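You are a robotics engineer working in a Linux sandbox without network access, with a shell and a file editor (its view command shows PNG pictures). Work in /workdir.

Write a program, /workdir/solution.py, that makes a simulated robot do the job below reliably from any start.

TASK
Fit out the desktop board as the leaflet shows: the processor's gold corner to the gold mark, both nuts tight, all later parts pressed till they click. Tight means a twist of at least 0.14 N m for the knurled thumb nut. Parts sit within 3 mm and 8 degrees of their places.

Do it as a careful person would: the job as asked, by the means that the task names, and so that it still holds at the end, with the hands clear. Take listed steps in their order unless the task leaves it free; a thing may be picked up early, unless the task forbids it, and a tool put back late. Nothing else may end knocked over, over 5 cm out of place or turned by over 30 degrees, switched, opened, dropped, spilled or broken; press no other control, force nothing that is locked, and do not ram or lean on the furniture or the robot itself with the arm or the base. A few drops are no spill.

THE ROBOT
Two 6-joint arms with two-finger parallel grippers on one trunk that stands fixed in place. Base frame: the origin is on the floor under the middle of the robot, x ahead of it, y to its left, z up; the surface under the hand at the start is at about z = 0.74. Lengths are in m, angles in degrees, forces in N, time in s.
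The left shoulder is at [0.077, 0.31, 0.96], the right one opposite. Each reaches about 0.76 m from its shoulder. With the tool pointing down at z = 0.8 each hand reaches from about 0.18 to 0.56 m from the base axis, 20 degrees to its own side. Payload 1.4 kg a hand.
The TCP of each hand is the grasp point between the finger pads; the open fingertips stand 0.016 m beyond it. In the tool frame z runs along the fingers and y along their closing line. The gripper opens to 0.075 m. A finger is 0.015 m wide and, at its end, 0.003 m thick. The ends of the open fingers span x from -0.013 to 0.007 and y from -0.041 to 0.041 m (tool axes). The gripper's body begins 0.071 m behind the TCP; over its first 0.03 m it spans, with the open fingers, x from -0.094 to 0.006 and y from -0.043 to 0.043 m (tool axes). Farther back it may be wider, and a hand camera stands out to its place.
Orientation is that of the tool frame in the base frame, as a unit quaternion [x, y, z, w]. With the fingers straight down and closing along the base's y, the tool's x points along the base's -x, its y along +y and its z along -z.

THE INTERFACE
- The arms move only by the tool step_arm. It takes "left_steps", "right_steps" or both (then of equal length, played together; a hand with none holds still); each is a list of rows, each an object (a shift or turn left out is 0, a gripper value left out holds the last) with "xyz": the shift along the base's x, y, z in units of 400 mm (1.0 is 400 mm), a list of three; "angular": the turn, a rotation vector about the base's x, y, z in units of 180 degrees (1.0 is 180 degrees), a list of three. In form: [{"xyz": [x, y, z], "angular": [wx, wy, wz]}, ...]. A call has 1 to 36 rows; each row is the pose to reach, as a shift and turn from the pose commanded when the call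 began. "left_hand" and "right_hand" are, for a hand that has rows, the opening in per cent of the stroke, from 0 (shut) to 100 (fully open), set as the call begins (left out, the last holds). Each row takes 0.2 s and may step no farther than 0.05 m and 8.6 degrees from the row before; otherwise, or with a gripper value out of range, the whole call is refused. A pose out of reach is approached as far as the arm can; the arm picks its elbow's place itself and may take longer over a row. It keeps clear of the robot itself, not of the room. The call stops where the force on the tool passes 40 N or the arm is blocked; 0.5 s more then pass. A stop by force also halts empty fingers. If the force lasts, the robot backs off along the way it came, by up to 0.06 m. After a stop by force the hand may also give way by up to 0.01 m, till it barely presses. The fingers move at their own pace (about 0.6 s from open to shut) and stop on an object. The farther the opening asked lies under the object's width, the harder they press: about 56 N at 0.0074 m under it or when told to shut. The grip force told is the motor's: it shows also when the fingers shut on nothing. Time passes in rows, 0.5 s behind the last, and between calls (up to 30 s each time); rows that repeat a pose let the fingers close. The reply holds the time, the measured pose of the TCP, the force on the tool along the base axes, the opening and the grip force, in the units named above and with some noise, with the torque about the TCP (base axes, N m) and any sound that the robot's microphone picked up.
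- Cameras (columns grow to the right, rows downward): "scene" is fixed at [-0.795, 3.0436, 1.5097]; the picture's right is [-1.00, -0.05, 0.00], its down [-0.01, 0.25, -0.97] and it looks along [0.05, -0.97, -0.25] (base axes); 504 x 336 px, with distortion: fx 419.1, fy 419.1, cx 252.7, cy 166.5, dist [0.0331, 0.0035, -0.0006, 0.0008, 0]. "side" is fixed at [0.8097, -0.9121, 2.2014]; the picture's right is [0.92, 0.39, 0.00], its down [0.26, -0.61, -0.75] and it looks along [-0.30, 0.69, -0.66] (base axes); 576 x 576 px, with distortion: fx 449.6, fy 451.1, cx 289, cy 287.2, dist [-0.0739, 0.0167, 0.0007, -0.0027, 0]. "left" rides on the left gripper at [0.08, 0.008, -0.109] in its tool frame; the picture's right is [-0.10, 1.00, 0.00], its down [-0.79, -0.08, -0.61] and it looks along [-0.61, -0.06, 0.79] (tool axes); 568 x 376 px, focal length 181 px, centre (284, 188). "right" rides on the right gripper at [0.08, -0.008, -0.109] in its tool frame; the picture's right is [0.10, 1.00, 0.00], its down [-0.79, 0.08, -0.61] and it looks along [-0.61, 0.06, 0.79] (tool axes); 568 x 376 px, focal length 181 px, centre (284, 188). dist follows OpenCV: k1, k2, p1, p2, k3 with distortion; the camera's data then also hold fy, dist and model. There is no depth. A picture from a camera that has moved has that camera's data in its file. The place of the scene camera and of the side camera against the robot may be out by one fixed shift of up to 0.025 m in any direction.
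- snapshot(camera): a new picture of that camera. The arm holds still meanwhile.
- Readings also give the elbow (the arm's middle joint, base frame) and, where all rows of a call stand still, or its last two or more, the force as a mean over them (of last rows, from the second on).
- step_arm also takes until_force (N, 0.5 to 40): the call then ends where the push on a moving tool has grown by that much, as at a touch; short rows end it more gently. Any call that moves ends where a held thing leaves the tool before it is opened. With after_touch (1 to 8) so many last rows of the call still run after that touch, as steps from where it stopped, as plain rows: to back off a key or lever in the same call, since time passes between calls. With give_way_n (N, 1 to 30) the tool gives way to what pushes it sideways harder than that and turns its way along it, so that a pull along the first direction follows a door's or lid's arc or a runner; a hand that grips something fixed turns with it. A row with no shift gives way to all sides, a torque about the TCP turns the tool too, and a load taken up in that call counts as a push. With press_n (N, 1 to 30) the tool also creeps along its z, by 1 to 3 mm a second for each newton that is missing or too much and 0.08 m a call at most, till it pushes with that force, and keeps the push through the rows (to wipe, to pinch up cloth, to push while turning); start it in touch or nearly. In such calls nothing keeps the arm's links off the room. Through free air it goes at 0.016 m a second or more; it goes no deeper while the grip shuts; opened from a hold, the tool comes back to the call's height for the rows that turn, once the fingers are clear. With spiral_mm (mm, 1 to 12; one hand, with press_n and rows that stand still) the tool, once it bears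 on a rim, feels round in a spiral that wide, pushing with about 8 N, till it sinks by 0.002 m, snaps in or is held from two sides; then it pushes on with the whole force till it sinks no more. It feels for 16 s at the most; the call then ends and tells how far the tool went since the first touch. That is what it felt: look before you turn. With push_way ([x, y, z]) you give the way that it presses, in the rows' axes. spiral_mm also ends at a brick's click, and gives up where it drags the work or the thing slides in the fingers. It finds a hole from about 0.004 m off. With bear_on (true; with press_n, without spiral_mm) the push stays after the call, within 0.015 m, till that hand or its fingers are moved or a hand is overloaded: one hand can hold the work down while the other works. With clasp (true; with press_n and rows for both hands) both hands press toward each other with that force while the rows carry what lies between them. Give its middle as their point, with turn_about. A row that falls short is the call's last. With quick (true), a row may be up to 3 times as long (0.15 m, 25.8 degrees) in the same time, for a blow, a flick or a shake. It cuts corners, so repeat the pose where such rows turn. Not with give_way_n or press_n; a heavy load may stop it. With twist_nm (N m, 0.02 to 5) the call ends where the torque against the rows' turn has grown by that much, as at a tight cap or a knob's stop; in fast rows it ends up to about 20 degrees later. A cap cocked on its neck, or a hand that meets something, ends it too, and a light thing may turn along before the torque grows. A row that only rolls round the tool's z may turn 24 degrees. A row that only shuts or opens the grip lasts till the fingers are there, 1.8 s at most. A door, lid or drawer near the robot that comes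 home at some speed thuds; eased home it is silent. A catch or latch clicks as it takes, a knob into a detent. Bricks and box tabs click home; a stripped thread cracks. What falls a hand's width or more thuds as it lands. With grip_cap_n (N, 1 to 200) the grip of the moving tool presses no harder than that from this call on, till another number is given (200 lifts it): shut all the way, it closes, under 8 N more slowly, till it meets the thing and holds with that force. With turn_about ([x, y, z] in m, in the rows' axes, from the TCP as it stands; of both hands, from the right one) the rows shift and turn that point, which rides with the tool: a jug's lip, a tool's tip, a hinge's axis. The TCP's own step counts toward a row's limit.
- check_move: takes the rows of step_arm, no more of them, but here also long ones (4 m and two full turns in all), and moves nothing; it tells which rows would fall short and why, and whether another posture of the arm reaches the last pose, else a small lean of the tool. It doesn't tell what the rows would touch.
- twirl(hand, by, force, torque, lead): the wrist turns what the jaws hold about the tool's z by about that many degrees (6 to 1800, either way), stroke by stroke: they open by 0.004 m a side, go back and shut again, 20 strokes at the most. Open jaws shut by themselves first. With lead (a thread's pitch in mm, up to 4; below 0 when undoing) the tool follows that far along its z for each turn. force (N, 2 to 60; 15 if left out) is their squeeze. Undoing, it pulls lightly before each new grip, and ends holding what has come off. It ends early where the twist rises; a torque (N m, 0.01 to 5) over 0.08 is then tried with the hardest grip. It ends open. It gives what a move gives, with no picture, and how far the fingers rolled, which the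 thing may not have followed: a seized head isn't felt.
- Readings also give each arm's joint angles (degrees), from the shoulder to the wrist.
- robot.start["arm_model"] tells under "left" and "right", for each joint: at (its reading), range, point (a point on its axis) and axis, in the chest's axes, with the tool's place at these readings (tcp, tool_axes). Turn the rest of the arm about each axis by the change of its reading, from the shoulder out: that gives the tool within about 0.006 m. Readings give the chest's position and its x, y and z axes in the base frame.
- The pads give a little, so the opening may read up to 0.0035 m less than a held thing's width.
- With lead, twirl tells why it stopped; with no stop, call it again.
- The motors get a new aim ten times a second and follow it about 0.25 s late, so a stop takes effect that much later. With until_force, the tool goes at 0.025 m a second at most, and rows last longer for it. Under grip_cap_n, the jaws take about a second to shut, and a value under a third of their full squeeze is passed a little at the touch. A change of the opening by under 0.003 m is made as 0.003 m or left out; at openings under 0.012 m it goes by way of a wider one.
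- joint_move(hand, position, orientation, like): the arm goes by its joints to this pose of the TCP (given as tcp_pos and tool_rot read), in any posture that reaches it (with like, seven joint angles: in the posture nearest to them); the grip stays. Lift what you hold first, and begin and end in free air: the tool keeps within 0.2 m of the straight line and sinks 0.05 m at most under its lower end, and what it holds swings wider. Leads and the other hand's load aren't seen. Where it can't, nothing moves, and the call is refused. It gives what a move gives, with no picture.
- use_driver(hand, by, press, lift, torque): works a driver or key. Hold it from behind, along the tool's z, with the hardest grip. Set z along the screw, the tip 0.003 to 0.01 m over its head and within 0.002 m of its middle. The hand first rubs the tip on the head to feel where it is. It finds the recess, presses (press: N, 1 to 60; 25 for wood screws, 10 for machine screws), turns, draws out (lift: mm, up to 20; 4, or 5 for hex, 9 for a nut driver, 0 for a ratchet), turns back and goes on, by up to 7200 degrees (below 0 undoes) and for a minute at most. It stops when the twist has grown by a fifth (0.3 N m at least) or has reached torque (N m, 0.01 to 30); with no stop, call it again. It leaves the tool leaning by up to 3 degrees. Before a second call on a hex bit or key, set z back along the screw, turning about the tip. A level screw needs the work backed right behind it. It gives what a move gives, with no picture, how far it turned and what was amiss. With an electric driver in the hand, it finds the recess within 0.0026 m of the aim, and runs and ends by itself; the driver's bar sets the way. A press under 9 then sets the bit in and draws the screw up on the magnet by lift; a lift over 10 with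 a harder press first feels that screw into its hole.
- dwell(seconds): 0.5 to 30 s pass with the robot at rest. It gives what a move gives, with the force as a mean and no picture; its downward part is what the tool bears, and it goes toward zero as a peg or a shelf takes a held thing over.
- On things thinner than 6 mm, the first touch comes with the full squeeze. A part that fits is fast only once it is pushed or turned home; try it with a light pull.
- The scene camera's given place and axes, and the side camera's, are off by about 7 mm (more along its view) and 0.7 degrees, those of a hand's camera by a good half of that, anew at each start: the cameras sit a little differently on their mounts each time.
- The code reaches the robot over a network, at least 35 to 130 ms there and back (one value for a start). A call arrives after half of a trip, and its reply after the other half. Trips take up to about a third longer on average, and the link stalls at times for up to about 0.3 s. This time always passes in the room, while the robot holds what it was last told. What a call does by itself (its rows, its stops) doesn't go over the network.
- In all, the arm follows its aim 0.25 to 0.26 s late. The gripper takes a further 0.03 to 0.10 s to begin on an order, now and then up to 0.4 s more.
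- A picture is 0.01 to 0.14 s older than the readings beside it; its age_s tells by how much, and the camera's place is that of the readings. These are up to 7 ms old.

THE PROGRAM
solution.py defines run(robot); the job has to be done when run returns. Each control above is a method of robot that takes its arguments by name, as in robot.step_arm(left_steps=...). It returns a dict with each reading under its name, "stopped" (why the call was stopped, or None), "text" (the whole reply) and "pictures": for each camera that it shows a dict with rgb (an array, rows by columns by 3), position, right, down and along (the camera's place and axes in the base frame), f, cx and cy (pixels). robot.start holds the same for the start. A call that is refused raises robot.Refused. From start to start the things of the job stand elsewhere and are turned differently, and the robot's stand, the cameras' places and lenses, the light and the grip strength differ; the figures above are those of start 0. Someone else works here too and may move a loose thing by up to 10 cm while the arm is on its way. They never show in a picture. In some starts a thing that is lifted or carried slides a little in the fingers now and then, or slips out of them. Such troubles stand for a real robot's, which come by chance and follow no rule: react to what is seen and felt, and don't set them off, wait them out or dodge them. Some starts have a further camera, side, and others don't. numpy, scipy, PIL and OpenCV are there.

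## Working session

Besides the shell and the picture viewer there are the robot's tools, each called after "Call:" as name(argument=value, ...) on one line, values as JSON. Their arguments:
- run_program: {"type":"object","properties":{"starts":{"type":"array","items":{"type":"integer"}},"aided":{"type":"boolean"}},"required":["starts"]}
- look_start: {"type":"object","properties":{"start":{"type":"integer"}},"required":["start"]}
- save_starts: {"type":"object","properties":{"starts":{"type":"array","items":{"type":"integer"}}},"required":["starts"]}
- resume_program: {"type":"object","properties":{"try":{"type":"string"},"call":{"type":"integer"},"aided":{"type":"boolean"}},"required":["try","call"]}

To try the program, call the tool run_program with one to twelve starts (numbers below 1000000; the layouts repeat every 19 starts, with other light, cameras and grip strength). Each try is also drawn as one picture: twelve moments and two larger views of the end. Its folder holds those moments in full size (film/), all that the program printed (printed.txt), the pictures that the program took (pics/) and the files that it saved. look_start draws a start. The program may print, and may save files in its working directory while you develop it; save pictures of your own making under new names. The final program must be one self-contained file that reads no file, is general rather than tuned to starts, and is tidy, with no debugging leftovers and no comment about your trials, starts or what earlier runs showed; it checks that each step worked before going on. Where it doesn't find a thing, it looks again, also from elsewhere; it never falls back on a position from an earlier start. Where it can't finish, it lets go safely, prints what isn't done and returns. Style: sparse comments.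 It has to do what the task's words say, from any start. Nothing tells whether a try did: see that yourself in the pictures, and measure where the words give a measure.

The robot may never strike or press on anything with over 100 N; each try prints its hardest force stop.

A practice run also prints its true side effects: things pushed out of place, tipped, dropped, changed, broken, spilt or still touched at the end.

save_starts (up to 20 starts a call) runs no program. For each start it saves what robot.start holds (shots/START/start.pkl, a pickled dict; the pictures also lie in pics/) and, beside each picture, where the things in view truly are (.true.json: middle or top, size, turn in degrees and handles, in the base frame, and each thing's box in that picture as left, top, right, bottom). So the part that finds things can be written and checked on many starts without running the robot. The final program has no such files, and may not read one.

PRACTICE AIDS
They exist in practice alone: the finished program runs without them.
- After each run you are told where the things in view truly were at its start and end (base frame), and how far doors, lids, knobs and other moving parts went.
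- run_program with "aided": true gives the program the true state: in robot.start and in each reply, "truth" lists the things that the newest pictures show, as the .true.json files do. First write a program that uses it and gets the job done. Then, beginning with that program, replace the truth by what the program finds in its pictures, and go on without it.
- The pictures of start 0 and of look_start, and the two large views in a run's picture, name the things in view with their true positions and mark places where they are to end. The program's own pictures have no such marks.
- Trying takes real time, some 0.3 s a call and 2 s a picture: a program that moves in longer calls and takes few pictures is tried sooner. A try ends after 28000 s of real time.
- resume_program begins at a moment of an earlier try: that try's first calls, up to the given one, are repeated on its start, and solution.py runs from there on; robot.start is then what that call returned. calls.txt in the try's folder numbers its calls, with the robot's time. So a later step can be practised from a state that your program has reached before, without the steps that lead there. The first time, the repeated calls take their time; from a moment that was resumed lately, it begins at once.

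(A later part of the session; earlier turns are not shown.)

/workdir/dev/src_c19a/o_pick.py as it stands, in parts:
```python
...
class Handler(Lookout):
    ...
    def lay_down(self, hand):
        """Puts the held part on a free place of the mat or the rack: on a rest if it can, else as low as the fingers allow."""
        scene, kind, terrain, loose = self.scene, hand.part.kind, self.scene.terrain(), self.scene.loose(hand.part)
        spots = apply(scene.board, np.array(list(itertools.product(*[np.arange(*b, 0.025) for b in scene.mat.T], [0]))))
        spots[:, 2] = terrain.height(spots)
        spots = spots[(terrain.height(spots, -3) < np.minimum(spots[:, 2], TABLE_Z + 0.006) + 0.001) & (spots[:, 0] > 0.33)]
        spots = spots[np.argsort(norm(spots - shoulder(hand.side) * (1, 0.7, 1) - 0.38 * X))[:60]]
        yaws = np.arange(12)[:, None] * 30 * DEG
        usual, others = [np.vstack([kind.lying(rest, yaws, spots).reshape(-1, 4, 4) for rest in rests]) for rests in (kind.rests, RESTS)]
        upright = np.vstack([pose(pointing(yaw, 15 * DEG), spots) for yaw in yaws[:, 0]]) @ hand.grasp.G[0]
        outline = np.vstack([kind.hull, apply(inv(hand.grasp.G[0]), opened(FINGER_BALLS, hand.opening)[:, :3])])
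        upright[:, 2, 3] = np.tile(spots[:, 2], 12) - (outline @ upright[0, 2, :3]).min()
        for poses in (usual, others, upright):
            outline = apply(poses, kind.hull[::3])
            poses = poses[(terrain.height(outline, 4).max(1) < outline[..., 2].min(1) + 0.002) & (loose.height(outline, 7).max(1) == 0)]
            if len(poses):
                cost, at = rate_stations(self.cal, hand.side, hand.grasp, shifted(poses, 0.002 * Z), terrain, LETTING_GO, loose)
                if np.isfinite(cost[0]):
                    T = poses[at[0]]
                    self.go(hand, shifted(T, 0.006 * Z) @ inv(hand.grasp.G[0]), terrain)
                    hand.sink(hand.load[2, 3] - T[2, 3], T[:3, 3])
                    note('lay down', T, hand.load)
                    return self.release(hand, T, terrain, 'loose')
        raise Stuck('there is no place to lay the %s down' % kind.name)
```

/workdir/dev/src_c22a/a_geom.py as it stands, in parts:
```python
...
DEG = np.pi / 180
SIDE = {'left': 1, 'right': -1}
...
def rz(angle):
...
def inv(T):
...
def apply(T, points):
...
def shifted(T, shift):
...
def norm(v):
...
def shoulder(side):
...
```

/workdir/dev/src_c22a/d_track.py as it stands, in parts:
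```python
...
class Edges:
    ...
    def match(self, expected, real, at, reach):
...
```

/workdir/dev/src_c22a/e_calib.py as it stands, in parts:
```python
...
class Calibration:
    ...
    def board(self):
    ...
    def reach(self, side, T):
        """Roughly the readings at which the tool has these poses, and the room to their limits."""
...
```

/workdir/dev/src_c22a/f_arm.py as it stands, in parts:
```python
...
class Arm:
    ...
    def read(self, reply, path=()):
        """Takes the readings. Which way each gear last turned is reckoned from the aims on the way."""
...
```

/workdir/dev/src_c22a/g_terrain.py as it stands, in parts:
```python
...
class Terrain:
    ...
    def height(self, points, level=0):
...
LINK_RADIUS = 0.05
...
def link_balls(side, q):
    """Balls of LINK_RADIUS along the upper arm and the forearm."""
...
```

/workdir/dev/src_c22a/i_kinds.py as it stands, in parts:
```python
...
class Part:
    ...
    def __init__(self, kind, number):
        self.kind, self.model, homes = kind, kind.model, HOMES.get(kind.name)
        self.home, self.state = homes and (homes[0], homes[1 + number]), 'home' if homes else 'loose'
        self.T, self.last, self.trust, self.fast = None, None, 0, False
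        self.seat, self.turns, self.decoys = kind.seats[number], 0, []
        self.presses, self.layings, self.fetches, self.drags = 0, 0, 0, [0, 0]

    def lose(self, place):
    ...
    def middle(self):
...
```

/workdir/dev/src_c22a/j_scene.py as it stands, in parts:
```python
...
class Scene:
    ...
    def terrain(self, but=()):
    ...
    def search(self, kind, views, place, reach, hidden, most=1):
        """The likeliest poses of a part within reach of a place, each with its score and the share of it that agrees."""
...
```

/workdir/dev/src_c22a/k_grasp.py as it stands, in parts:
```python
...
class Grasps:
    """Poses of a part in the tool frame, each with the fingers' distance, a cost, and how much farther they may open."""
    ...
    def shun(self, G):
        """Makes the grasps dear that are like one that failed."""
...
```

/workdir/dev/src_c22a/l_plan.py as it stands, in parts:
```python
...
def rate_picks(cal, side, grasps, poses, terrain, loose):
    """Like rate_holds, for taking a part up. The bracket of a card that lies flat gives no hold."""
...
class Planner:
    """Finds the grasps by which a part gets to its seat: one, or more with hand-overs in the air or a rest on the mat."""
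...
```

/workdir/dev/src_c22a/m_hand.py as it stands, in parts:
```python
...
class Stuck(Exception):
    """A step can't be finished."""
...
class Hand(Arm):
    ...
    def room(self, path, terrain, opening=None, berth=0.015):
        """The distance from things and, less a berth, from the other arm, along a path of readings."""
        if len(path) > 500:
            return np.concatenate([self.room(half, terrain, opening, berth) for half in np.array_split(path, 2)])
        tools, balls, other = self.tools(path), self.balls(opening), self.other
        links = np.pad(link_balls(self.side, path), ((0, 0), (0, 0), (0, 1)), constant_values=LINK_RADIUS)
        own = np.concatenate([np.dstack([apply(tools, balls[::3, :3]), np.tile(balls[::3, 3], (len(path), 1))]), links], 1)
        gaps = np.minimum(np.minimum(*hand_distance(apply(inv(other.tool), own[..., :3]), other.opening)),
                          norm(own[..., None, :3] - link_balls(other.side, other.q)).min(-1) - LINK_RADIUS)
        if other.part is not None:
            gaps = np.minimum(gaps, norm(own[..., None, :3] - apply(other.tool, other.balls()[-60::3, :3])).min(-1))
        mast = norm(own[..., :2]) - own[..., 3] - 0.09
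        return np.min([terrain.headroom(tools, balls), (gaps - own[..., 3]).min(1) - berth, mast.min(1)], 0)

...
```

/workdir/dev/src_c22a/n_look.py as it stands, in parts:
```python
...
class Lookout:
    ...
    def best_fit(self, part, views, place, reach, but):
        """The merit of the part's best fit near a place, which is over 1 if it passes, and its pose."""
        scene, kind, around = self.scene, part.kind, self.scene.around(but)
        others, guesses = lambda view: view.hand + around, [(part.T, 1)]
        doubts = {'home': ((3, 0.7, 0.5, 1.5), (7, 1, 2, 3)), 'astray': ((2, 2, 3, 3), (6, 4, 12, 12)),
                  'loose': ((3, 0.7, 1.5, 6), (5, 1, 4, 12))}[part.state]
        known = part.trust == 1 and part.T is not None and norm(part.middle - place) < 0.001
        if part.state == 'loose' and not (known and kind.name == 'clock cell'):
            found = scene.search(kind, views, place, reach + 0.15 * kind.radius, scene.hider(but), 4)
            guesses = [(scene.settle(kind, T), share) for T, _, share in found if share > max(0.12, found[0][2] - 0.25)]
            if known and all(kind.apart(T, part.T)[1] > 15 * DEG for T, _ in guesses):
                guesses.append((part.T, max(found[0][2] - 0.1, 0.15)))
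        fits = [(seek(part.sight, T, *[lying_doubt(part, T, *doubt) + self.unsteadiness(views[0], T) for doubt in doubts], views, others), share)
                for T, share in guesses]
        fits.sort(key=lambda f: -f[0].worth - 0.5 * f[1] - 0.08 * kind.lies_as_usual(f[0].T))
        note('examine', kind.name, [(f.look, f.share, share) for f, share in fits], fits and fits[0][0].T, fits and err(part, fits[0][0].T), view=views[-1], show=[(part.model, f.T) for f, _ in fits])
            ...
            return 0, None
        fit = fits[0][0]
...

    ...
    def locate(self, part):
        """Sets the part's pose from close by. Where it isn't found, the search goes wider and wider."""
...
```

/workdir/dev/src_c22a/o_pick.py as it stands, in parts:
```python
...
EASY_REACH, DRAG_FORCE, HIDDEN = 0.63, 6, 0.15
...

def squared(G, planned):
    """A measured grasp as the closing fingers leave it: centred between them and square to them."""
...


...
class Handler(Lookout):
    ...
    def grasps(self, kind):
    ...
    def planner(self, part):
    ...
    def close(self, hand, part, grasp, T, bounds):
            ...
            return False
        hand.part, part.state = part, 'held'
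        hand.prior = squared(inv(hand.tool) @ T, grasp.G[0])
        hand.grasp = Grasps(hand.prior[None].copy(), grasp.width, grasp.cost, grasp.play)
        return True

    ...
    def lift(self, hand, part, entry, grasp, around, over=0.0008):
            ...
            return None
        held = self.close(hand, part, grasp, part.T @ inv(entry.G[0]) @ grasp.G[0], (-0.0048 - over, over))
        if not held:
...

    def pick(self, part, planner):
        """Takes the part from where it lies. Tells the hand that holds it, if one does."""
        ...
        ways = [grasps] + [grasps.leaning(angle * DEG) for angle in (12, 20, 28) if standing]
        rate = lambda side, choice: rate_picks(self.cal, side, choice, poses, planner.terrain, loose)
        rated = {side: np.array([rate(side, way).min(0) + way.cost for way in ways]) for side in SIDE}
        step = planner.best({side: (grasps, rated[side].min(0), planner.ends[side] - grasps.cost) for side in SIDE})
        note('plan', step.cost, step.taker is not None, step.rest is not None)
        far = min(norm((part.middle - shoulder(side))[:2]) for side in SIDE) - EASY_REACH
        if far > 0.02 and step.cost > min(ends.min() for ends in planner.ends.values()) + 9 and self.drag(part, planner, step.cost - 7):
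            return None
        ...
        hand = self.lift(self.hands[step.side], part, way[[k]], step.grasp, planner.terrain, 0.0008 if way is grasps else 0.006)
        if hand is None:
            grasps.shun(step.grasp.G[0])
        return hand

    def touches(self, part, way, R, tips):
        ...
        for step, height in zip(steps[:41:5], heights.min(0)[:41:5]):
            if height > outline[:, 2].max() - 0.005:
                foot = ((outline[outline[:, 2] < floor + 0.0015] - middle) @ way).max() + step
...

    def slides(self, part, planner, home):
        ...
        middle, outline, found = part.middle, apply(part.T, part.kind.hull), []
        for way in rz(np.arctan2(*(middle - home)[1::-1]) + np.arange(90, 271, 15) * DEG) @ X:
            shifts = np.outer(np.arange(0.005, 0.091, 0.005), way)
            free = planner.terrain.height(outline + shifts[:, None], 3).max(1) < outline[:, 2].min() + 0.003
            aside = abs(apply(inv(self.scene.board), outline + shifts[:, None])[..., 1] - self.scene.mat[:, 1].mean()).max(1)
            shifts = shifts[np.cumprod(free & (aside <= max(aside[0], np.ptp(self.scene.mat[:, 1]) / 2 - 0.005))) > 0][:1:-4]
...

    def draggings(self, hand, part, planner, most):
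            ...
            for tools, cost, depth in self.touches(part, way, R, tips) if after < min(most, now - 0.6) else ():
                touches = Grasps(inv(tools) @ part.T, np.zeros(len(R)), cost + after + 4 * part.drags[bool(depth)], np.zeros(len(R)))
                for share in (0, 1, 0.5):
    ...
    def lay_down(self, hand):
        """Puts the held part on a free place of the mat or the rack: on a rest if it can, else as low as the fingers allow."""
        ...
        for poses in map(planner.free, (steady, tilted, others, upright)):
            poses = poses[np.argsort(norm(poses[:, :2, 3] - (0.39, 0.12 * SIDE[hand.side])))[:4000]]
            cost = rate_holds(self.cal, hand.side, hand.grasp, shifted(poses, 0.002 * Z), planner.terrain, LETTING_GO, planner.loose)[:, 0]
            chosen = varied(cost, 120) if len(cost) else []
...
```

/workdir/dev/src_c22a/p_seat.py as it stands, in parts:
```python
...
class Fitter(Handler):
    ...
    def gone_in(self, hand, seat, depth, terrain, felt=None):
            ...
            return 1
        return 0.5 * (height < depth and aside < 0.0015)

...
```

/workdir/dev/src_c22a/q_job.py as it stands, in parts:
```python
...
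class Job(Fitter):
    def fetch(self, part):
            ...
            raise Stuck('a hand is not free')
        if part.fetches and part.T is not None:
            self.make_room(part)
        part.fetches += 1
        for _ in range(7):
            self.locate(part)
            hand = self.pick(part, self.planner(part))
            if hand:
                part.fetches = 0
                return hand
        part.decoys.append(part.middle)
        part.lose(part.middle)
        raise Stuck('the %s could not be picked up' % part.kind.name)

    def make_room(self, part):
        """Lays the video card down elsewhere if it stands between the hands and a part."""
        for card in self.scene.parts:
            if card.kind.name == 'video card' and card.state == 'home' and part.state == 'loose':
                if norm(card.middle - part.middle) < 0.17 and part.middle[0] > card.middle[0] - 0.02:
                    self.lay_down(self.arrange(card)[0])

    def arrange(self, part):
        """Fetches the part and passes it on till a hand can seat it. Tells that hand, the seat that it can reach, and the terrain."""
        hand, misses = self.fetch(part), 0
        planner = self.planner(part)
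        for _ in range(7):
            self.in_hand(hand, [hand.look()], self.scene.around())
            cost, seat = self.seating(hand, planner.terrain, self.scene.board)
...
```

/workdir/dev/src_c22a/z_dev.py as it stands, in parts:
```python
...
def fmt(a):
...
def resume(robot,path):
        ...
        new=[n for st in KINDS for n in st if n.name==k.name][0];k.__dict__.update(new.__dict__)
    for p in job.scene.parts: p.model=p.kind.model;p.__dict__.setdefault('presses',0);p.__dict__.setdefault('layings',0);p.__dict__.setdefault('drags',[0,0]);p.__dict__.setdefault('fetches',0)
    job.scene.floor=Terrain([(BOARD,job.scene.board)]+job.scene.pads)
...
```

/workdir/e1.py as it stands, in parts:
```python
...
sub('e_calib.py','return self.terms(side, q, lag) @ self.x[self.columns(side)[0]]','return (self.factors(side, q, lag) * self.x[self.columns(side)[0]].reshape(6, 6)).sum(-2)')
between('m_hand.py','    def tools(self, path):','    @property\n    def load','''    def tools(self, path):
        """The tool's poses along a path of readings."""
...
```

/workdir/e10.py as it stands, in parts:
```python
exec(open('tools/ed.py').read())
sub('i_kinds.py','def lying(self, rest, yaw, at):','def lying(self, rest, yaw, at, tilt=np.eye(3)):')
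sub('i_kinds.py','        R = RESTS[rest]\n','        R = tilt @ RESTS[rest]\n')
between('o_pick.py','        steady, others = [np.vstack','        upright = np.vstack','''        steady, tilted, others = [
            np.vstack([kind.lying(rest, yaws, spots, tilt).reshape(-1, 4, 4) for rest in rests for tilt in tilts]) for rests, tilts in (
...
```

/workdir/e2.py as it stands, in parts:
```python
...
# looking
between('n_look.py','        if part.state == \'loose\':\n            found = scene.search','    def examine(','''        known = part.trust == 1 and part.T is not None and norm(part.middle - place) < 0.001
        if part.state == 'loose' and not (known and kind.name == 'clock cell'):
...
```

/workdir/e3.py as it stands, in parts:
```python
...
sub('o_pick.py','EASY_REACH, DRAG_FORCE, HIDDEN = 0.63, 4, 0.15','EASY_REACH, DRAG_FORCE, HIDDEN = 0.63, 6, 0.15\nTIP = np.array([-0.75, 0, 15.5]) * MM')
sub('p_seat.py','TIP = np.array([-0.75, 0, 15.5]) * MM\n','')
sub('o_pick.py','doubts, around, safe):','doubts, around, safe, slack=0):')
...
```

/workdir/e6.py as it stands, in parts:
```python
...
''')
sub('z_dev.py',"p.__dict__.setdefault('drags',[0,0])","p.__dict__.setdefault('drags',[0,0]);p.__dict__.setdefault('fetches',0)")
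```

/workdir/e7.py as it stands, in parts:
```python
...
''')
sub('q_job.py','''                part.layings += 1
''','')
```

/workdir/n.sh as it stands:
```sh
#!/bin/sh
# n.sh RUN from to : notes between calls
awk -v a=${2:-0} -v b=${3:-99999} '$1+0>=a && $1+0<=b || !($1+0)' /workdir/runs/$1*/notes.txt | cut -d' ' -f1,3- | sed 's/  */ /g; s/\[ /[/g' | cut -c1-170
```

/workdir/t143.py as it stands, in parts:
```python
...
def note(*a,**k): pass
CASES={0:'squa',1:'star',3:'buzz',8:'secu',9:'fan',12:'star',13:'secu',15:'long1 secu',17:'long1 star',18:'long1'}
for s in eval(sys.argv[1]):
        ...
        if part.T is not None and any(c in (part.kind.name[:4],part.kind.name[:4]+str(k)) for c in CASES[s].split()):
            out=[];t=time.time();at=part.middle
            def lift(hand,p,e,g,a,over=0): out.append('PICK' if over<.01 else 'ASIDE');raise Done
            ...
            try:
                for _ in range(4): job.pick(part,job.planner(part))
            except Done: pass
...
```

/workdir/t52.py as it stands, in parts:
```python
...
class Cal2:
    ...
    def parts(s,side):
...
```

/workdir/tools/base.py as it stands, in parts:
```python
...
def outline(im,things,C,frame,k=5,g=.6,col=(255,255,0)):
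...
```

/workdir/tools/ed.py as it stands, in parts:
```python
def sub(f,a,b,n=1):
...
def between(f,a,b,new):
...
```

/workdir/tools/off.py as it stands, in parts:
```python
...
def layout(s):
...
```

View /workdir/v/a.png

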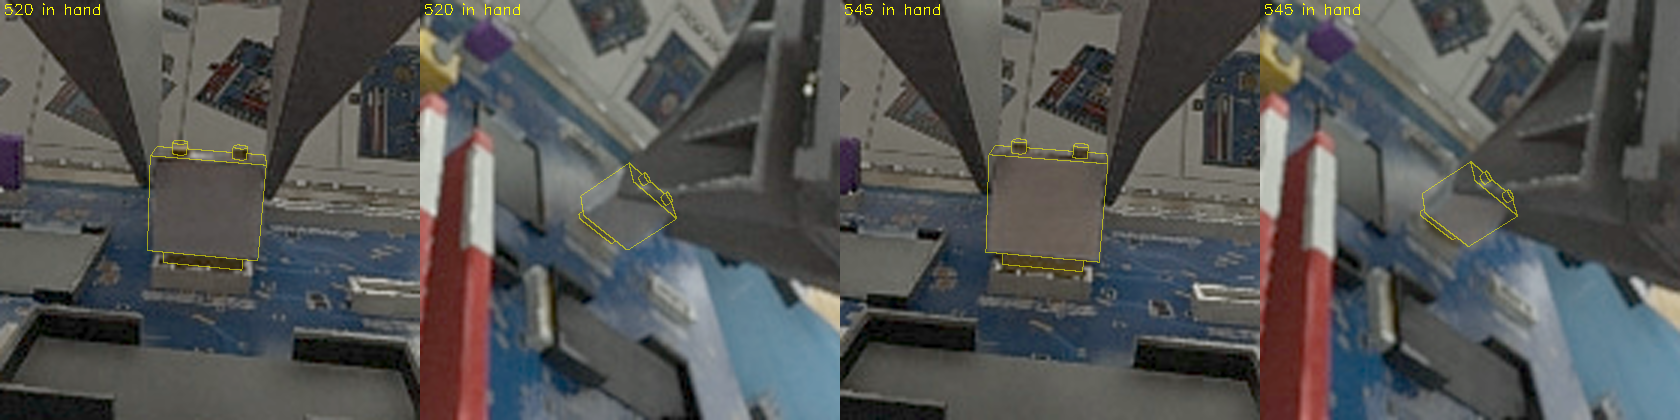

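```bash
cd /workdir && cat > t151.py <<'E'
import re,glob,collections
DEPTH={'proc':2.7,'sock':5.7,'cool':17.5,'thum':14.5,'fan':3.5,'squa':2.5,'long':2.5,'cloc':7.5,'stic':7,'driv':3.5,'memo':4.5,'secu':5,'buzz':3.3,'star':5,'wire':5,'netw':5,'vide':5}
R=collections.defaultdict(list)
for f in glob.glob('runs/04[5-8]*/notes.txt'):
    L=open(f).read().split('\n');k=None
    for i,l in enumerate(L):
        m=re.match(r'\d+ \d+s ===== (\w+)',l)
        if m: k=m[1][:4]
        m=re.match(r'\d+ \d+s peck (-?[\d.]+)(?:mm)? \[ *(\S+) +(\S+) +(\S+)',l)
        if m:
            h=(float(m[1])+2*float(m[4]))/3;a=(float(m[2])**2+float(m[3])**2)**.5;ps=[]
            for n in L[i+1:i+14]:
                if 'peck' in n or 'line up' in n or '=====' in n: break
                p=re.search(r'push (\d+) (-?\d)',n)
                if p: ps.append((p[1],p[2]))
            if ps and h>3.6: R[k].append('%.1f/%.1f:%s'%(h,a,ps[-1][0] if ps[-1][1]!='0' else 'X'))
            elif ps: R[k+'_in'].append(ps[-1][0] if ps[-1][1]!='0' else 'X')
for k in sorted(R): print(k,dict(collections.Counter(R[k])) if '_in' in k else ' '.join(sorted(R[k])))
E
python3 t151.py; python3 tools/ev.py 048_start110 755 909 examine,pick,shut,STUCK,\!\!,lay,SLIP,DROP,again | cut -c1-140 | head -24; grep -n "thud" runs/048_start110/notes.txt | head
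```

```text
buzz_in {'X': 5, '29': 1, '15': 4, '22': 6}
cloc 3.7/0.2:X
cloc_in {'X': 2, '15': 5}
driv_in {'15': 7, '29': 1}
fan_in {'15': 8, 'X': 4, '22': 2}
long_in {'X': 17, '15': 9, '22': 5, '29': 1}
memo_in {'22': 14, '15': 11, '29': 8, 'X': 5}
netw_in {'15': 5, '23': 5, 'X': 1, '22': 1}
secu_in {'22': 2, '15': 9, 'X': 4}
squa_in {'22': 5, 'X': 7, '15': 5}
star_in {'15': 11, '22': 1}
stic_in {'15': 6, '23': 3}
vide_in {'X': 4, '23': 4}
wire 3.6/0.4:15 4.5/0.6:X
wire_in {'15': 1}
758 ex ((.73 .86 1)) [435 309 746] z[.01 .04 1] y[.15 .99 -.04] E(-85 298 -10 t2/0)
758 pick memory stick left at[431 311 779] z[.25 -.08 -.97] y[.15 .99 -.04] 7.0 23.0 20.4
760 again .33/.44/1.0 [-.5 .3 .3 0 -.3 .6] E(-86 299 -10 t2/0)
762 ex ((.74 .88 1)) [434 309 746] z[.01 .06 1] y[.15 .99 -.06] E(-86 299 -9 t4/0)
762 pick memory stick left at[426 312 782] z[.63 -.14 -.76] y[.15 .99 -.06] 7.0 23.0 17.3
764 again .36/.44/1.0 [-.6 -.1 .3 .5 -.3 .4] E(-86 299 -9 t3/0)
766 shut .00 [7] 42
770 ex ((.72 .89 1)) [433 309 747] z[.01 .06 1] y[.14 .99 -.06] E(-87 299 -9 t3/0)
770 pick memory stick left at[391 318 785] z[.16 -.08 -.98] y[.14 .99 -.06] 7.0 23.0 15.0
772 again .31/.47/1.0 [-.5 .3 -.4 .1 .1 .2] E(-87 300 -10 t3/0)
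774 ex ((.73 .87 1)) [434 309 746] z[.02 .07 1] y[.15 .99 -.07] E(-86 299 -10 t4/0)
774 pick memory stick left at[468 306 784] z[.4 -.13 -.91] y[.15 .99 -.07] 7.0 23.0 17.0
776 again .36/.44/1.0 [.2 .3 -.2 0 .2 .6] E(-85 299 -10 t4/0)
778 shut .00 [7] 42
782 ex ((.67 .90 1)) [435 308 746] z[.02 .07 1] y[.15 .99 -.08] E(-85 299 -9 t4/0)
782 pick memory stick left at[389 318 786] z[.55 -.15 -.82] y[.15 .99 -.08] 7.0 23.0 14.3
784 again .34/.52/.9! [-2.4 4.7 -.2 0 -1.2 .1] E(-88 303 -10 t4/0)
786 ex ((.69 .90 1)) [434 309 747] z[.02 .08 1] y[.15 .99 -.08] E(-85 299 -9 t5/0)
786 pick memory stick left at[374 321 786] z[.06 -.09 -.99] y[.15 .99 -.08] 7.0 23.0 14.5
788 again .28/.45/1.0 [-.9 1.1 -.3 0 0 .6] E(-86 300 -10 t5/0)
790 ex ((.72 .89 1)) [434 308 747] z[.03 .08 1] y[.15 .99 -.08] E(-85 299 -9 t5/0)
790 pick memory stick left at[487 303 783] z[.47 -.15 -.87] y[.15 .99 -.08] 7.0 23.0 18.4
792 again .35/.44/1.0 [-.3 -.1 -.2 .1 .3 .2] E(-86 299 -10 t5/0)
792 STUCK the memory stick could not be picked up
468:393 882s !! heard: thud
470:394 884s !! heard: thud
716:639 1488s !! heard: thud
```

```bash
cd /workdir && python3 tools/ev.py 048_start110 340 482 examine,plan,drag,pick,shut,STUCK,\!\!,lay,pad | sed 's/ex ((\([^)]*\)).*) \[/ex \1 [/' | cut -c1-125 | head -44; python3 tools/ev.py 048_start111 266 320 | sed 's/ex ((\([^)]*\)).*) \[/ex \1 [/' | cut -c1-125 | head -16
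```

```text
343 ex .63 .82 .80 [793 241 746] z[-.55 -.83 -.03] y[-.84 .55 .04] E
343 plan inf False False
343 drag left 84 at[778 223 769] z[.78 -.34 -.53] y[.63 .41 .66] [-2.5 14.8 0] 0
349 dragged [2.5 3.8 -3] [11 -2.4 1.3]
357 ex .90 .67 .80 [788 243 747] z[-.56 -.83 .03] y[-.83 .56 .06] E(-2 1 0 t88/90)
357 plan inf False False
357 drag left 81 at[763 249 767] z[.83 -.45 -.32] y[-.08 .48 -.87] [-69.4 49.1 0] 0
366 dragged [-67.9 48.9 -16.9] [12.6 -1.3 2.7]
374 ex .68 .70 .73 [787 241 746] z[-.54 -.84 .02] y[-.84 .54 .06] E(
374 plan inf False False
374 drag left 83 at[779 257 762] z[.79 -.31 -.53] y[.61 .51 .61] [-10.1 -27.2 0] 15.0
378 dragged [-7.8 -25.2 .6] [14.8 -1.3 -4.8]
386 ex .86 .69 .75 [781 230 746] z[-.58 -.81 0] y[-.81 .58 -.02] E(-2 -1 -1 t90/90
386 plan inf False False
386 drag left 47 at[753 246 765] z[.8 -.5 -.34] y[-.08 .48 -.87] [-56.2 70.3 0] 0
393 !! heard: thud
393 dragged [-56.6 65.5 -16.5] [11.9 -1.6 1.8]
394 !! heard: thud
401 ex .62 .70 .70 [784 227 746] z[-.58 -.81 .03] y[-.81 .58 .04] E(
401 plan inf False False
401 drag left 99 at[772 215 769] z[.69 -.56 -.47] y[.72 .44 .53] [-35.8 82.6 0] 0
407 dragged [-38.7 64.9 -17.4] [12 -3 -.3]
415 ex .92 .71 .76 [781 233 746] z[-.58 -.81 .02] y[-.81 .58 -.02] E(-3 1 -1 t89/9
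415 plan inf False False
415 drag left 55 at[759 240 767] z[.83 -.37 -.42] y[-.21 .5 -.84] [-56.5 70.1 0] 0
433 ex .68 .70 .72 [783 233 746] z[-.56 -.82 -.02] y[-.82 .56 .06] E
433 plan inf False False
433 STUCK the long heat sink lies out of reach
435 ex .28 .32 1 [669 198 746] z[-.01 0 1] y[0 1 0] E(19 -45 -1 t1/31)
437 ex .23 .26 1 [662 201 746] z[0 0 1] y[0 1 0] E(11 -42 -1 t0/31)
441 pad [-26.7 20.6 .1 0 .1 8.4]
443 ex .51 .42 1 [641 242 747] z[0 .05 1] y[-.02 1 -.05] E(-9 1 0 t3/31)
445 ex .39 .37 1 [640 243 746] z[.03 .04 1] y[-.1 .99 -.03] E(-10 0 -1 t3/31)
449 ex .70 .65 .63 [626 239 752] z[.37 .01 .93] y[.12 -.99 -.04] E(4 -17 -1 t22/31)
449 plan 11.14 True False
449 pick video card left at[639 304 818] z[.84 .12 -.53] y[-.12 .99 .04] 1.2 11.2 17.4
455 ex .48 .52 .78 [618 253 752] z[.44 .07 .89] y[.05 -1 .05] E(-2 -
457 ex .68 .53 .80 [617 253 754] z[.53 .06 .85] y[.1 -.99 .01] E(-1 -1 -3 t32/31)
457 plan inf False False
457 pick video card left at[638 250 794] z[.31 .01 -.95] y[.95 .03 .31] 67.2 75.0 37.1
461 shut 15.8 [67.2] 55
466 ex .73 .70 .65 [648 243 764] z[-1 -.01 .05] y[-.02
466 plan inf False False
466 STUCK the video card lies out of reach
269 ex 1.08 .92 .87 [692 237 746] z[.45 .89 -.01] y[.89 -.45 -.02] E
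269 pick start button left at[689 248 762] z[.59 -.05 -.81] y[.29 .95 .15] 24.1 40.1 9.9
272 again .00/.00/.0 [0 0 0 0 0 0] E?
275 again .00/.00/.0 [0 0 0 0 0 0] E?
278 again .00/.00/.0 [0 0 0 0 0 0] E?
281 again .00/.00/.0 [0 0 0 0 0 0] E?
286 ex .98 .91 .86 [692 235 746] z[.44 .9 -.04] y[.89 -.45 -.04] E?
286 pick start button left at[689 245 759] z[.59 .02 -.81] y[.17 .97 .15] 25.0 33.0 13.3
289 again .00/.00/.0 [0 0 0 0 0 0] E?
292 again .00/.00/.0 [0 0 0 0 0 0] E?
295 again .00/.00/.0 [0 0 0 0 0 0] E?
298 again .00/.00/.0 [0 0 0 0 0 0] E?
303 ex 1.01 .91 .87 [692 236 746] z[.46 .89 -.03] y[.89 -.46 -.04] E
303 pick start button left at[689 246 762] z[.59 -.05 -.81] y[.29 .94 .15] 24.1 40.1 10.2
306 again .00/.00/.0 [0 0 0 0 0 0] E?
309 again .00/.00/.0 [0 0 0 0 0 0] E?
```

```bash
cd /workdir && ./n.sh 048_start111 269 300 | grep -E "arrive|!!" | cut -c1-100 | head -8; cat tools/off.py | cut -c1-260; python3 - <<'E'
exec(open('tools/ed.py').read())
sub('m_hand.py',"""        mast = norm(own[..., :2]) - own[..., 3] - 0.09
""","""        theirs = link_balls(other.side, other.q)
        wrists = np.minimum(norm(links[:, -1:, :3] - theirs[:-2]).min(1), norm(links[:, :-2, :3] - theirs[-1]).min(1)) - 0.14
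        mast = norm(own[..., :2]) - own[..., 3] - 0.09
""")
sub('m_hand.py',"(gaps - own[..., 3]).min(1) - berth, mast","np.minimum((gaps - own[..., 3]).min(1), wrists) - berth, mast")
sub('m_hand.py',"""        theirs = link_balls(other.side, other.q)
""","")
sub('m_hand.py',"""        links = np.pad(link_balls(self.side, path), ((0, 0), (0, 0), (0, 1)), constant_values=LINK_RADIUS)
""","""        links = np.pad(link_balls(self.side, path), ((0, 0), (0, 0), (0, 1)), constant_values=LINK_RADIUS)
        theirs = link_balls(other.side, other.q)
""")
sub('m_hand.py',"norm(own[..., None, :3] - link_balls(other.side, other.q)).min(-1) - LINK_RADIUS)","norm(own[..., None, :3] - theirs).min(-1) - LINK_RADIUS)")
sub('o_pick.py',"""        rate = lambda side, choice: rate_picks(self.cal, side, choice, poses, planner.terrain, loose)
""","""        foam = 10 * (grasps.width > 0.01) * (part.sight is not kind)
        rate = lambda side, choice: rate_picks(self.cal, side, choice, poses, planner.terrain, loose)
""")
sub('o_pick.py',"rate(side, way).min(0) + way.cost for way","rate(side, way).min(0) + way.cost + foam for way")
sub('o_pick.py',"(-0.0048 - over, over))","(-0.0048 - over, over + 0.04 * grasp.width[0]))")
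sub('o_pick.py',"""        if hand is None:
            grasps.shun(step.grasp.G[0])
""","""        if hand is None:
            grasps.shun(step.grasp.G[0])
            part.misses += 1
""")
sub('n_look.py',"not (known and kind.name == 'clock cell'):","not (known and kind.name == 'clock cell' and not part.misses):")
sub('o_pick.py',"""        hand.part, part.state = part, 'held'
""","""        hand.part, part.state, part.misses = part, 'held', 0
""")
sub('i_kinds.py',"self.presses, self.layings, self.fetches, self.drags = 0, 0, 0, [0, 0]","self.presses, self.layings, self.fetches, self.misses, self.drags = 0, 0, 0, 0, [0, 0]")
sub('z_dev.py',"p.__dict__.setdefault('fetches',0)","p.__dict__.setdefault('fetches',0);p.__dict__.setdefault('misses',0)")
sub('p_seat.py',"0.5 * (height < depth and aside < 0.0015)","0.5 * (height < depth - 0.001 and aside < 0.0015)")
sub('o_pick.py',"""            poses = poses[np.argsort(norm(poses[:, :2, 3] - (0.39, 0.12 * SIDE[hand.side])))[:4000]]
""","""            outline = apply(poses, kind.hull[::3])
            poses = poses[outline[..., 0].min(1) - np.ptp(outline[..., 2], axis=1) > 0.295]
            poses = poses[np.argsort(norm(poses[:, :2, 3] - (0.39, 0.12 * SIDE[hand.side])))[:4000]]
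""")
E
cat > t152.py <<'E'
exec(open('/workdir/tools/off.py').read())
def note(*a,**k): pass
for s in (15,18,16,0,6,8,11):
    job=layout(s);job.grasps=grasps_cached;t=time.time()
    card=job.scene.parts[-1];out=[]
    behind=[(p.kind.name[:5],(p.middle[:2]*1e3).round().astype(int).tolist()) for p in job.scene.parts if p.T is not None and p.state=='loose' and norm(card.middle-p.middle)<.17 and p.middle[0]>card.middle[0]-.02]
    for p in job.scene.parts[:6]: p.T=job.scene.board@p.seat;p.state='seated'
    def lift(hand,p,e,g,a,over=0): out.append(fmt(p.T@inv(e.G[0])));raise Done
    job.lift=lift;job.drag=lambda *a:False;b=Planner.best
    def best(s_,st):
        r=b(s_,st);out.append('%.0f'%r.cost);return r
    Planner.best=best
    try: job.pick(card,job.planner(card))
    except Done: pass
    except Stuck: out.append('STUCK')
    Planner.best=b
    print(s,(card.middle*1e3).round(),behind,out,'%.0fs'%(time.time()-t),flush=True)
E
(ulimit -v 3000000; timeout 250 python3 -u t152.py)
```

```text
273 arrive [-12.7 3. -1.7]mm
276 arrive [-7.4 1.4 -3.3]mm
279 arrive [-4.8 -0.3 -4.3]mm
282 arrive [-5.2 -2. -3.8]mm
290 arrive [-9.4 1.6 -4.5]mm
293 arrive [-10. 2.1 -3.6]mm
296 arrive [-14.8 -0.1 -1. ]mm
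299 arrive [-7.6 1.3 -4.5]mm
exec(open('/workdir/tools/dev.py').read())
def layout(s):
    f='data/job%d.pkl'%s
    if not os.path.exists(f):
        job=job_of('037_start39','after_processor');cal,V=data(s);job.cal=cal
        job.steps=leaflet();job.kinds=[k for st in job.steps for k in st]
        for h in job.hands.values(): h.cal=cal;h.q=h.aim=h.parking;h.part=None
        job.scene=Scene(cal.board,job.kinds,V);job.scene.find([p for p in job.scene.parts if p.state=='loose'],V)
        job.scene.floor=None;job.scene.views=[];job.library={};dump(job,f)
    return resume(NoRobot(),f)
class Done(Exception): pass
GR={}
def grasps_cached(kind):
    if kind.name not in GR: GR[kind.name]=grasps_of(kind)
    g=GR[kind.name];return Grasps(g.G,g.width,g.cost.copy(),g.play)
15 [651. 211. 781.] [('long ', [790, 229]), ('secur', [710, 184])] ['19', 'at[649 262 810] z[ 0.31 -0.42 -0.85] y[ 0.94 -0.    0.34]'] 4s
18 [652. 210. 780.] [('long ', [752, 214])] ['19', 'at[650 261 809] z[ 0.41 -0.5  -0.76] y[ 0.88 -0.    0.47]'] 1s
16 [636. 312. 781.] [('start', [699, 248])] ['19', 'at[631 363 810] z[ 0.33 -0.48 -0.81] y[0.94 0.06 0.34]'] 1s
0 [647. 318. 781.] [('squar', [711, 306])] ['20', 'at[644 323 811] z[ 0.4  -0.51 -0.77] y[-0.88  0.01 -0.47]'] 1s
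6 [601. 211. 780.] [('squar', [656, 242])] ['19', 'at[600 216 811] z[ 0.18 -0.5  -0.85] y[-0.98  0.   -0.21]'] 1s
8 [602. 260. 780.] [('secur', [728, 314])] ['19', 'at[600 265 810] z[ 0.29 -0.5  -0.81] y[-0.94  0.   -0.34]'] 1s
11 [701. 264. 780.] [('secur', [709, 127])] ['31', 'at[698 306 811] z[ 0.47  0.09 -0.88] y[-0.88 -0.   -0.47]'] 1s
```

```bash
cd /workdir && ./n.sh 048_start128 214 262 | grep -E "arrive|!!|drag|again" | cut -c1-110 | sed 's/ \[[0-9. ]*\]$//' | head -30; ./n.sh 048_start112 313 333 | grep -E "arrive|!!|drag|again|exam" | sed 's/examine long heat sink ((\([^)]*\)).*) at/ex \1 at/; s/ \[[0-9. ]*\]$//'| cut -c1-150 | head -14; python3 tools/shots.py 048_start112 3 2 316 316f 333
```

```text
214 drag right 22 at[795 -336 758] z[0.87 -0.02 -0.49] y[0.49 0.14 0.86] [-0.09 -0.02 0. ] 15.0mm
216 again 0.79/0.92/1.0! [6.1 0.7 -1.2 1.7 2.1 0.3] E(3 1 -2 t90/90)
217 arrive [-6.2 2.2 -0.5]mm
219 again 0.86/0.83/1.0! [13. 0.2 0.3 0.3 1.2 -0.2] E(10 -1 -0 t90/90)
223 drag right 26 at[796 -336 758] z[0.87 -0.02 -0.49] y[0.49 0.14 0.86] [-0.09 -0.02 0. ] 15.0mm
225 again 0.75/0.93/1.0! [6.1 1.3 -1.1 1.4 2.7 0. ] E(4 0 -2 t90/90)
226 !! stopped in row 11 (right hand): the force on the tool passed its limit at 40 N (the readings are from a
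228 arrive [-3.4 7.7 -1.7]mm
230 again 0.61/0.80/0.8! [8.9 -0.3 1.1 0.9 1.8 0.7] E(17 -2 0 t90/90)
231 !! stopped in row 4 (right hand): the force on the tool passed its limit at 40 N (the readings are from af
233 arrive [4.6 1.3 -10. ]mm
235 again 0.52/0.56/0.7! [10.4 -0.1 1.4 -5.3 8.4 2.2] E(14 -2 -4 t99/104)
239 drag right 28 at[751 -343 770] z[0.7 -0.11 -0.71] y[0.72 0.14 0.68] [-89.9 5.1 0. ]mm 0
241 again 0.93/0.78/1.0 [1.1 2.4 -1. -0.5 0.5 0.1] E(-0 2 -2 t89/90)
242 arrive [0.4 -2.2 1.8]mm
245 dragged [-0.09 0. -0.02] [9.1 -0.6 0.7]
253 drag right 11.41 at[774 -334 766] z[0.78 0.42 -0.45] y[-0.44 -0.13 -0.89] [-84.7 -40.8 0. ]mm 15.0mm
257 again 0.53/0.75/1.0 [0.9 2.8 -1.9 -0.5 0.3 0.6] E(-0 1 -3 t1/0)
258 arrive [0.1 -1.7 -0.4]mm
259 dragged [-81.8 -39.9 4.2]mm [7.5 -0.4 -4.2]
317 ex 0.58 0.82 0.93 at[718 -54 746] z[-1. 0.01 0.04] y[0.01 1. -0.03] E(4 1 -3 t88/79)
317 drag left 72 at[694 -58 769] z[0.77 -0.22 -0.6 ] y[-0.6 0.05 -0.8 ] [3.6 14.6 0. ]mm 0
320 again 0.50/0.76/1.0! [7.5 8. -2.1 1. 5.6 -1.4] E(12 9 -4 t82/79)
321 !! stopped in row 14 (left hand): the arm was blocked (hand on something outside)
323 arrive [2.2 -9.5 3. ]mm
325 again 0.12/0.79/0.5 [0.4 1.1 -1.7 0.4 2. -1.1] E(10 0 -5 t86/76)
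329 ex 0.74 0.94 0.83 at[710 -52 743] z[-0.99 0.02 0.13] y[0.01 1. -0.09] E(2 
331 ex 0.66 0.90 0.82 at[710 -51 742] z[-0.99 0.02 0.17] y[0.02 1. -0.04] E(2 1 -6 t80/75)
333 ex 0.61 0.89 0.81 at[709 -49 742] z[-0.98 0. 0.21] y[-0. 1. -0.03] E(2 3 -
```

View /workdir/v/a.png

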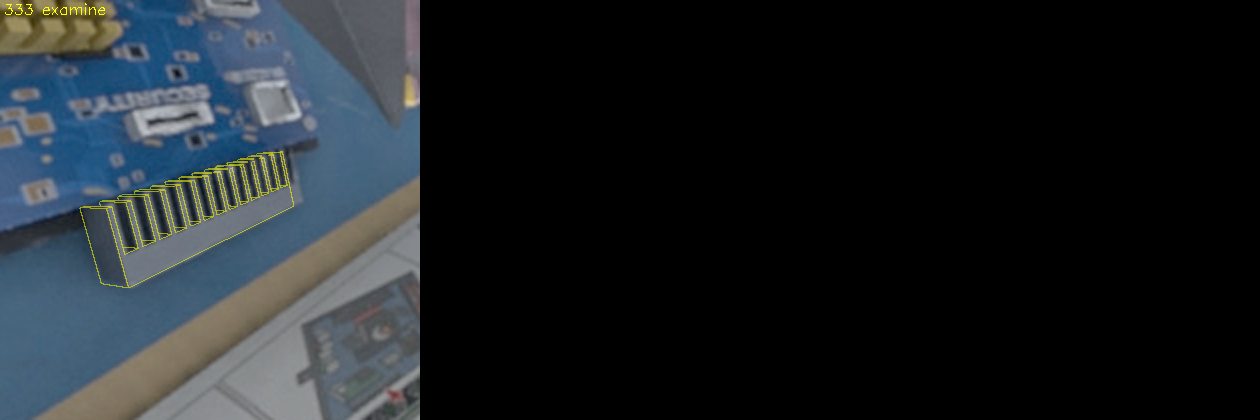

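```bash
cd /workdir && cat > t153.py <<'E'
import re,glob,numpy as np
num=lambda s:np.array([float(x) for x in re.findall(r'-?\d+\.?\d*',s)])
for f in sorted(glob.glob('runs/04[678]*/notes.txt')):
    k=None;pos=None;pend=None;out=[]
    for l in open(f):
        m=re.match(r'\d+ \d+s ===== (\w+)',l)
        if m: k=m[1][:4];pend=None
        m=re.match(r'\d+ \d+s examine .* at(\[[^]]*\]) .*',l)
        if m:
            p=num(m[1])
            if pend and pend[-1]: out.append('%s %s yz%.1f %d/%d'%(k,pend[0],pend[1],np.linalg.norm((p-pos)[:2]),pend[2]));pend=None
            pos=p
        m=re.match(r'\d+ \d+s drag \w+ \S+ at\[[^]]*\] z\[[^]]*\] y(\[[^]]*\]) (\[[^]]*\])(mm)? ?(\S*)',l)
        if m: pend=['top' if m[4] in('0','') else 'hook',abs(num(m[1])[2]),np.linalg.norm(num(m[2]))*(1 if m[3] else 1e3),0]
        if 'dragged' in l and pend: pend[-1]=1
    if out: print(f[5:17],' | '.join(out[:6]))
E
python3 t153.py
```

```text
046_start86/ thum top yz0.9 4/110 | thum top yz0.7 13/114 | thum top yz0.8 6/108 | thum top yz0.8 21/92 | thum top yz0.7 14/79 | thum top yz0.6 9/69
046_start87/ fan top yz0.9 110/110 | secu top yz0.6 52/65
047_start89/ secu top yz0.7 40/49
047_start90/ long top yz0.7 1/104 | long top yz0.7 1/104 | long top yz0.7 1/104 | long top yz0.7 1/104 | long top yz0.7 1/104 | long top yz0.7 2/104
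047_start93/ star top yz0.6 16/70
047_start94/ cool top yz0.8 10/65 | cool top yz0.8 4/54 | cool top yz0.8 11/49 | long top yz0.8 151/85
047_start96/ fan top yz0.7 76/80
048_start103 secu top yz0.4 64/70
048_start104 fan top yz0.8 85/90
048_start110 long top yz0.7 5/15 | long top yz0.9 2/85 | long hook yz0.6 12/29 | long top yz0.9 4/90 | long top yz0.5 6/90 | long top yz0.8 4/70
048_start112 star hook yz0.7 31/48
048_start115 star hook yz0.6 30/43 | star top yz0.6 52/59
048_start127 secu hook yz0.7 87/33 | secu hook yz0.7 6/33 | secu top yz0.6 13/29
048_start128 long top yz0.7 5/90 | long hook yz0.9 59/94
048_start129 secu hook yz0.7 11/24
048_start132 cool top yz0.8 35/65 | long top yz0.9 1/89 | long top yz0.9 0/90 | long top yz0.9 1/89 | long top yz0.9 1/89 | long top yz0.9 0/90
```

```bash
cd /workdir && python3 - <<'E'
exec(open('tools/ed.py').read())
between('q_job.py',"        if part.fetches and part.T is not None:","    def arrange(self, part):",'''        part.fetches += 1
        for _ in range(9):
            self.locate(part)
            place = part.middle
            hand = None if self.make_room(part) else self.pick(part, self.planner(part))
            if hand:
                part.fetches = 0
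                return hand
        part.decoys.append(place)
        part.lose(place)
        raise Stuck('the %s could not be picked up' % part.kind.name)

    def make_room(self, part):
        """Lays the video card down elsewhere if it stands before a part that is hard to get at. Tells whether it did."""
        card = self.scene.parts[-1]
        if card.state != 'home' or part.state != 'loose' or card.T is None:
            return False
        hard = part.fetches > 1 or part.misses > 1 or sum(part.drags) > 1 or beyond_reach(part.middle) > 0.035
        if not hard or norm(card.middle - part.middle) > 0.17 or part.middle[0] < card.middle[0] - 0.02:
            return False
        self.lay_down(self.arrange(card)[0])
        return True

''')
sub('o_pick.py',"""def squared(G, planned):""",'''def beyond_reach(point):
    return min(norm((point - shoulder(side))[:2]) for side in SIDE) - EASY_REACH


def squared(G, planned):''')
sub('o_pick.py',"far = min(norm((part.middle - shoulder(side))[:2]) for side in SIDE) - EASY_REACH\n        if far","far = beyond_reach(part.middle)\n        if far")
sub('o_pick.py',"            if height > outline[:, 2].max() - 0.005:","            if height > outline[:, 2].max() - 0.005 and part.kind.name != 'long heat sink':")
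between('o_pick.py',"        for way in rz(np.arctan2(*(middle - home)[1::-1]) + np.arange(90, 271, 15) * DEG) @ X:","            aside = abs(","""        inward = rz(np.arctan2(*(middle - home)[1::-1]) + np.arange(90, 271, 15) * DEG) @ X
        for way in [*inward, self.scene.board[:3, 1] * np.sign((home - middle)[1])]:
            shifts = np.outer(np.arange(0.005, 0.091, 0.005), way)
            rubbing = planner.terrain.height(outline + np.vstack([0 * way, shifts])[:, None], 3) > outline[:, 2].min() + 0.003
            free = rubbing[1:].sum(1) <= 1.25 * rubbing[0].sum()
""")
sub('o_pick.py',"""                touches = Grasps(inv(tools)""","""                for out in (0.008, 0.016):
                    cost = cost + 4 * (self.cal.reach(hand.side, shifted(tools, out * (middle - home) * (1, 1, 0) / EASY_REACH))[1] < 0)
                touches = Grasps(inv(tools)""")
E
grep -n "def between" -A6 tools/ed.py | cut -c1-200; sed -n '/def slides/,/return found/p' src/o_pick.py | head -12 | cut -c1-170
sed -i "s/CASES={0:'squa',/CASES={14:'long0 long1',0:'squa',/" t143.py
cat > t154.py <<'E'
src=open('t143.py').read().replace("            out=[];t=time.time()","            if s in(15,18) and part.kind.name[:4]=='long': job.scene.parts[-1].T=None\n            out=[];t=time.time()").replace("range(4): job.pick","range(6): job.pick")
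exec(src)
E
(ulimit -v 3000000; timeout 280 python3 -u t154.py "[14,15,17,18]")
```

```text
3:def between(f,a,b,new):
4-    s=open('/workdir/src/'+f).read();i=s.index(a);j=s.index(b,i+1) if b else len(s);open('/workdir/src/'+f,'w').write(s[:i]+new+s[j:])
    def slides(self, part, planner, home):
        """Free shifts of a part on the table, each with roughly the cost of going on from where it ends."""
        middle, outline, found = part.middle, apply(part.T, part.kind.hull), []
        inward = rz(np.arctan2(*(middle - home)[1::-1]) + np.arange(90, 271, 15) * DEG) @ X
        for way in [*inward, self.scene.board[:3, 1] * np.sign((home - middle)[1])]:
            shifts = np.outer(np.arange(0.005, 0.091, 0.005), way)
            rubbing = planner.terrain.height(outline + np.vstack([0 * way, shifts])[:, None], 3) > outline[:, 2].min() + 0.003
            free = rubbing[1:].sum(1) <= 1.25 * rubbing[0].sum()
            aside = abs(apply(inv(self.scene.board), outline + shifts[:, None])[..., 1] - self.scene.mat[:, 1].mean()).max(1)
            shifts = shifts[np.cumprod(free & (aside <= max(aside[0], np.ptp(self.scene.mat[:, 1]) / 2 - 0.005))) > 0][:1:-4]
            if len(shifts):
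                cost = planner.prospects(shifted(part.T, shifts)) + 60 * np.maximum(norm((middle + shifts - home)[:, :2]) - EASY_REACH + 0.03, 0)
15 long h [790. 229.] inf hook(-10,-27) inf hook(-20,-26) inf hook(-14,-30) inf hook(-42,-47) 5 PICK 17s
15 securi [710. 184.] inf hook(-18,15) inf inf ASIDE 13s
17 long h [704. -54.] inf hook(0,-93) inf hook(0,-33) inf hook(-2,-33) 8 PICK 16s
17 start  [675.  65.] inf hook(-63,-10) 14 PICK 15s
18 long h [752. 214.] inf hook(-12,-31) inf hook(-34,-41) inf hook(0,33) inf hook(0,33) inf nodrag ASIDE 6s
```

```bash
cd /workdir && python3 tools/ev.py 048_start129 238 340 examine,plan,pick,shut,lay,next,in\ hand | sed 's/ex ((\([^)]*\)).*) \[/ex \1 [/; s/pick buzzer/pk/; s/ y\[[^]]*\]//g' | cut -c1-100 | head -42
```

```text
241 ex 1.10 .94 .68 [475 -249 745] z[.84 .55 .01] E?
241 plan 14.02 False True
241 pk right at[480 -243 760] z[.06 -.08 -1] 16.0 32.0 10.4
246 shut 15.2 [16] 54
248 ih .95/.99/.8 [-.8 0 -.3 0 0 0]
248 next [inf] 13.17 False True
251 lay down at[331 339 746] z[.87 -.5 0] at[334 343 754] z[.86 -.5 0]
256 ex 1.03 .79 .14 [327 341 745] z[-.88 .47 .03] E?
256 plan 11.65 False True
256 pk left at[319 343 758] z[.14 .32 -.94] 16.0 25.6 16.0
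264 shut 15.2 [16] 55
266 ih .92/.81/.9 [.1 0 .2 0 .4 0]
266 next [inf] 10.47 False True
269 lay down at[333 329 746] z[.63 .78 0] at[328 328 746] z[.63 .78 -.03]
274 ex .96 .72 .50 [327 328 745] z[.61 .79 0] E?
274 plan 14.03 False True
274 pk left at[330 336 758] z[-.02 .01 -1] 16.0 32.0 12.2
279 shut 14.8 [16] 55
281 ih .85/.97/.9! [.7 -.1 -.7 0 1.1 -.1]
281 next [inf] 13.45 False True
284 lay down at[332 329 746] z[.69 .72 0] at[327 327 746] z[.69 .72 -.02]
289 ex .93 .82 .60 [323 330 745] z[.68 .73 -.01] E?
289 plan 17.05 False True
289 pk left at[326 338 758] z[-.03 .01 -1] 16.0 32.0 12.3
293 shut 15.2 [16] 54
295 ih .81/.95/.9 [-.5 0 -.1 .1 -.2 -.1]
295 next [inf] 16.40 False True
298 lay down at[336 327 746] z[.24 .97 0] at[330 325 746] z[.25 .97 -.01]
303 ex .94 .78 .73 [329 325 745] z[.25 .97 -.01] E?
303 plan 20 False True
303 pk left at[329 333 758] z[0 -.01 -1] 16.0 32.0 12.1
307 shut 14.8 [16] 55
309 ih .70/.98/.8 [-.5 0 -.1 0 -.1 0]
309 next [inf] 19.40 False True
312 lay down at[340 327 746] z[-.24 .97 0] at[334 326 745] z[-.24 .97 0]
317 ex 1.03 .79 .70 [335 327 746] z[-.26 .97 -.01] E
317 plan 5.40 False False
317 pk left at[330 344 756] z[.14 -.57 -.81] 11.9 27.9 15.5
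328 shut 10.9 [11.9] 55
330 ih .86/.98/.9 [-.4 -.1 .1 0 -.1 0]
330 next [3.6] 3.60 False False
334 ih .76/.84/.9 [.7 .1 -2 -.1 -.9 -.1]
```

```bash
cd /workdir && ./n.sh 048_start127 296 352 | grep -E "peck|push|no click|sits|pressed|!!|next" | uniq | sed 's/stopped in row [0-9]* //' | cut -c1-115 | head -30
```

```text
298 sits 0.74/0.70/0.9 [-0.3 0.5 0.5 1. 0.1 3.1] E(-0 1 0 t1/0)
306 push 15 0
307 !! (right hand): the arm was blocked (hand on something outside)
309 push 23 0
311 !! (right hand): the arm was blocked (hand on something outside)
313 push 30 0
315 !! (right hand): the arm was blocked (hand on something outside)
317 push 36 0
319 !! (right hand): the arm was blocked (hand on something outside)
321 push 41 0
324 pressed right at[656 -11 795] z[0.64 0.31 -0.71] y[-0.06 0.93 0.35] False
325 sits 0.70/0.97/0.6 [0. -0.3 0.3 0.1 0. 0.1] E?
333 push 15 0
334 !! (right hand): the arm was blocked (hand on something outside)
336 push 23 0
338 !! (right hand): the arm was blocked (hand on something outside)
340 push 30 0
342 !! (right hand): the arm was blocked (hand on something outside)
344 push 36 0
346 !! (right hand): the arm was blocked (hand on something outside)
348 push 41 0
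351 pressed right at[657 -13 795] z[0.64 0.31 -0.71] y[-0.05 0.93 0.35] False
352 sits 0.80/0.90/0.7 [0.1 -0.6 0.4 -0.3 0.1 -0.4] E?
```

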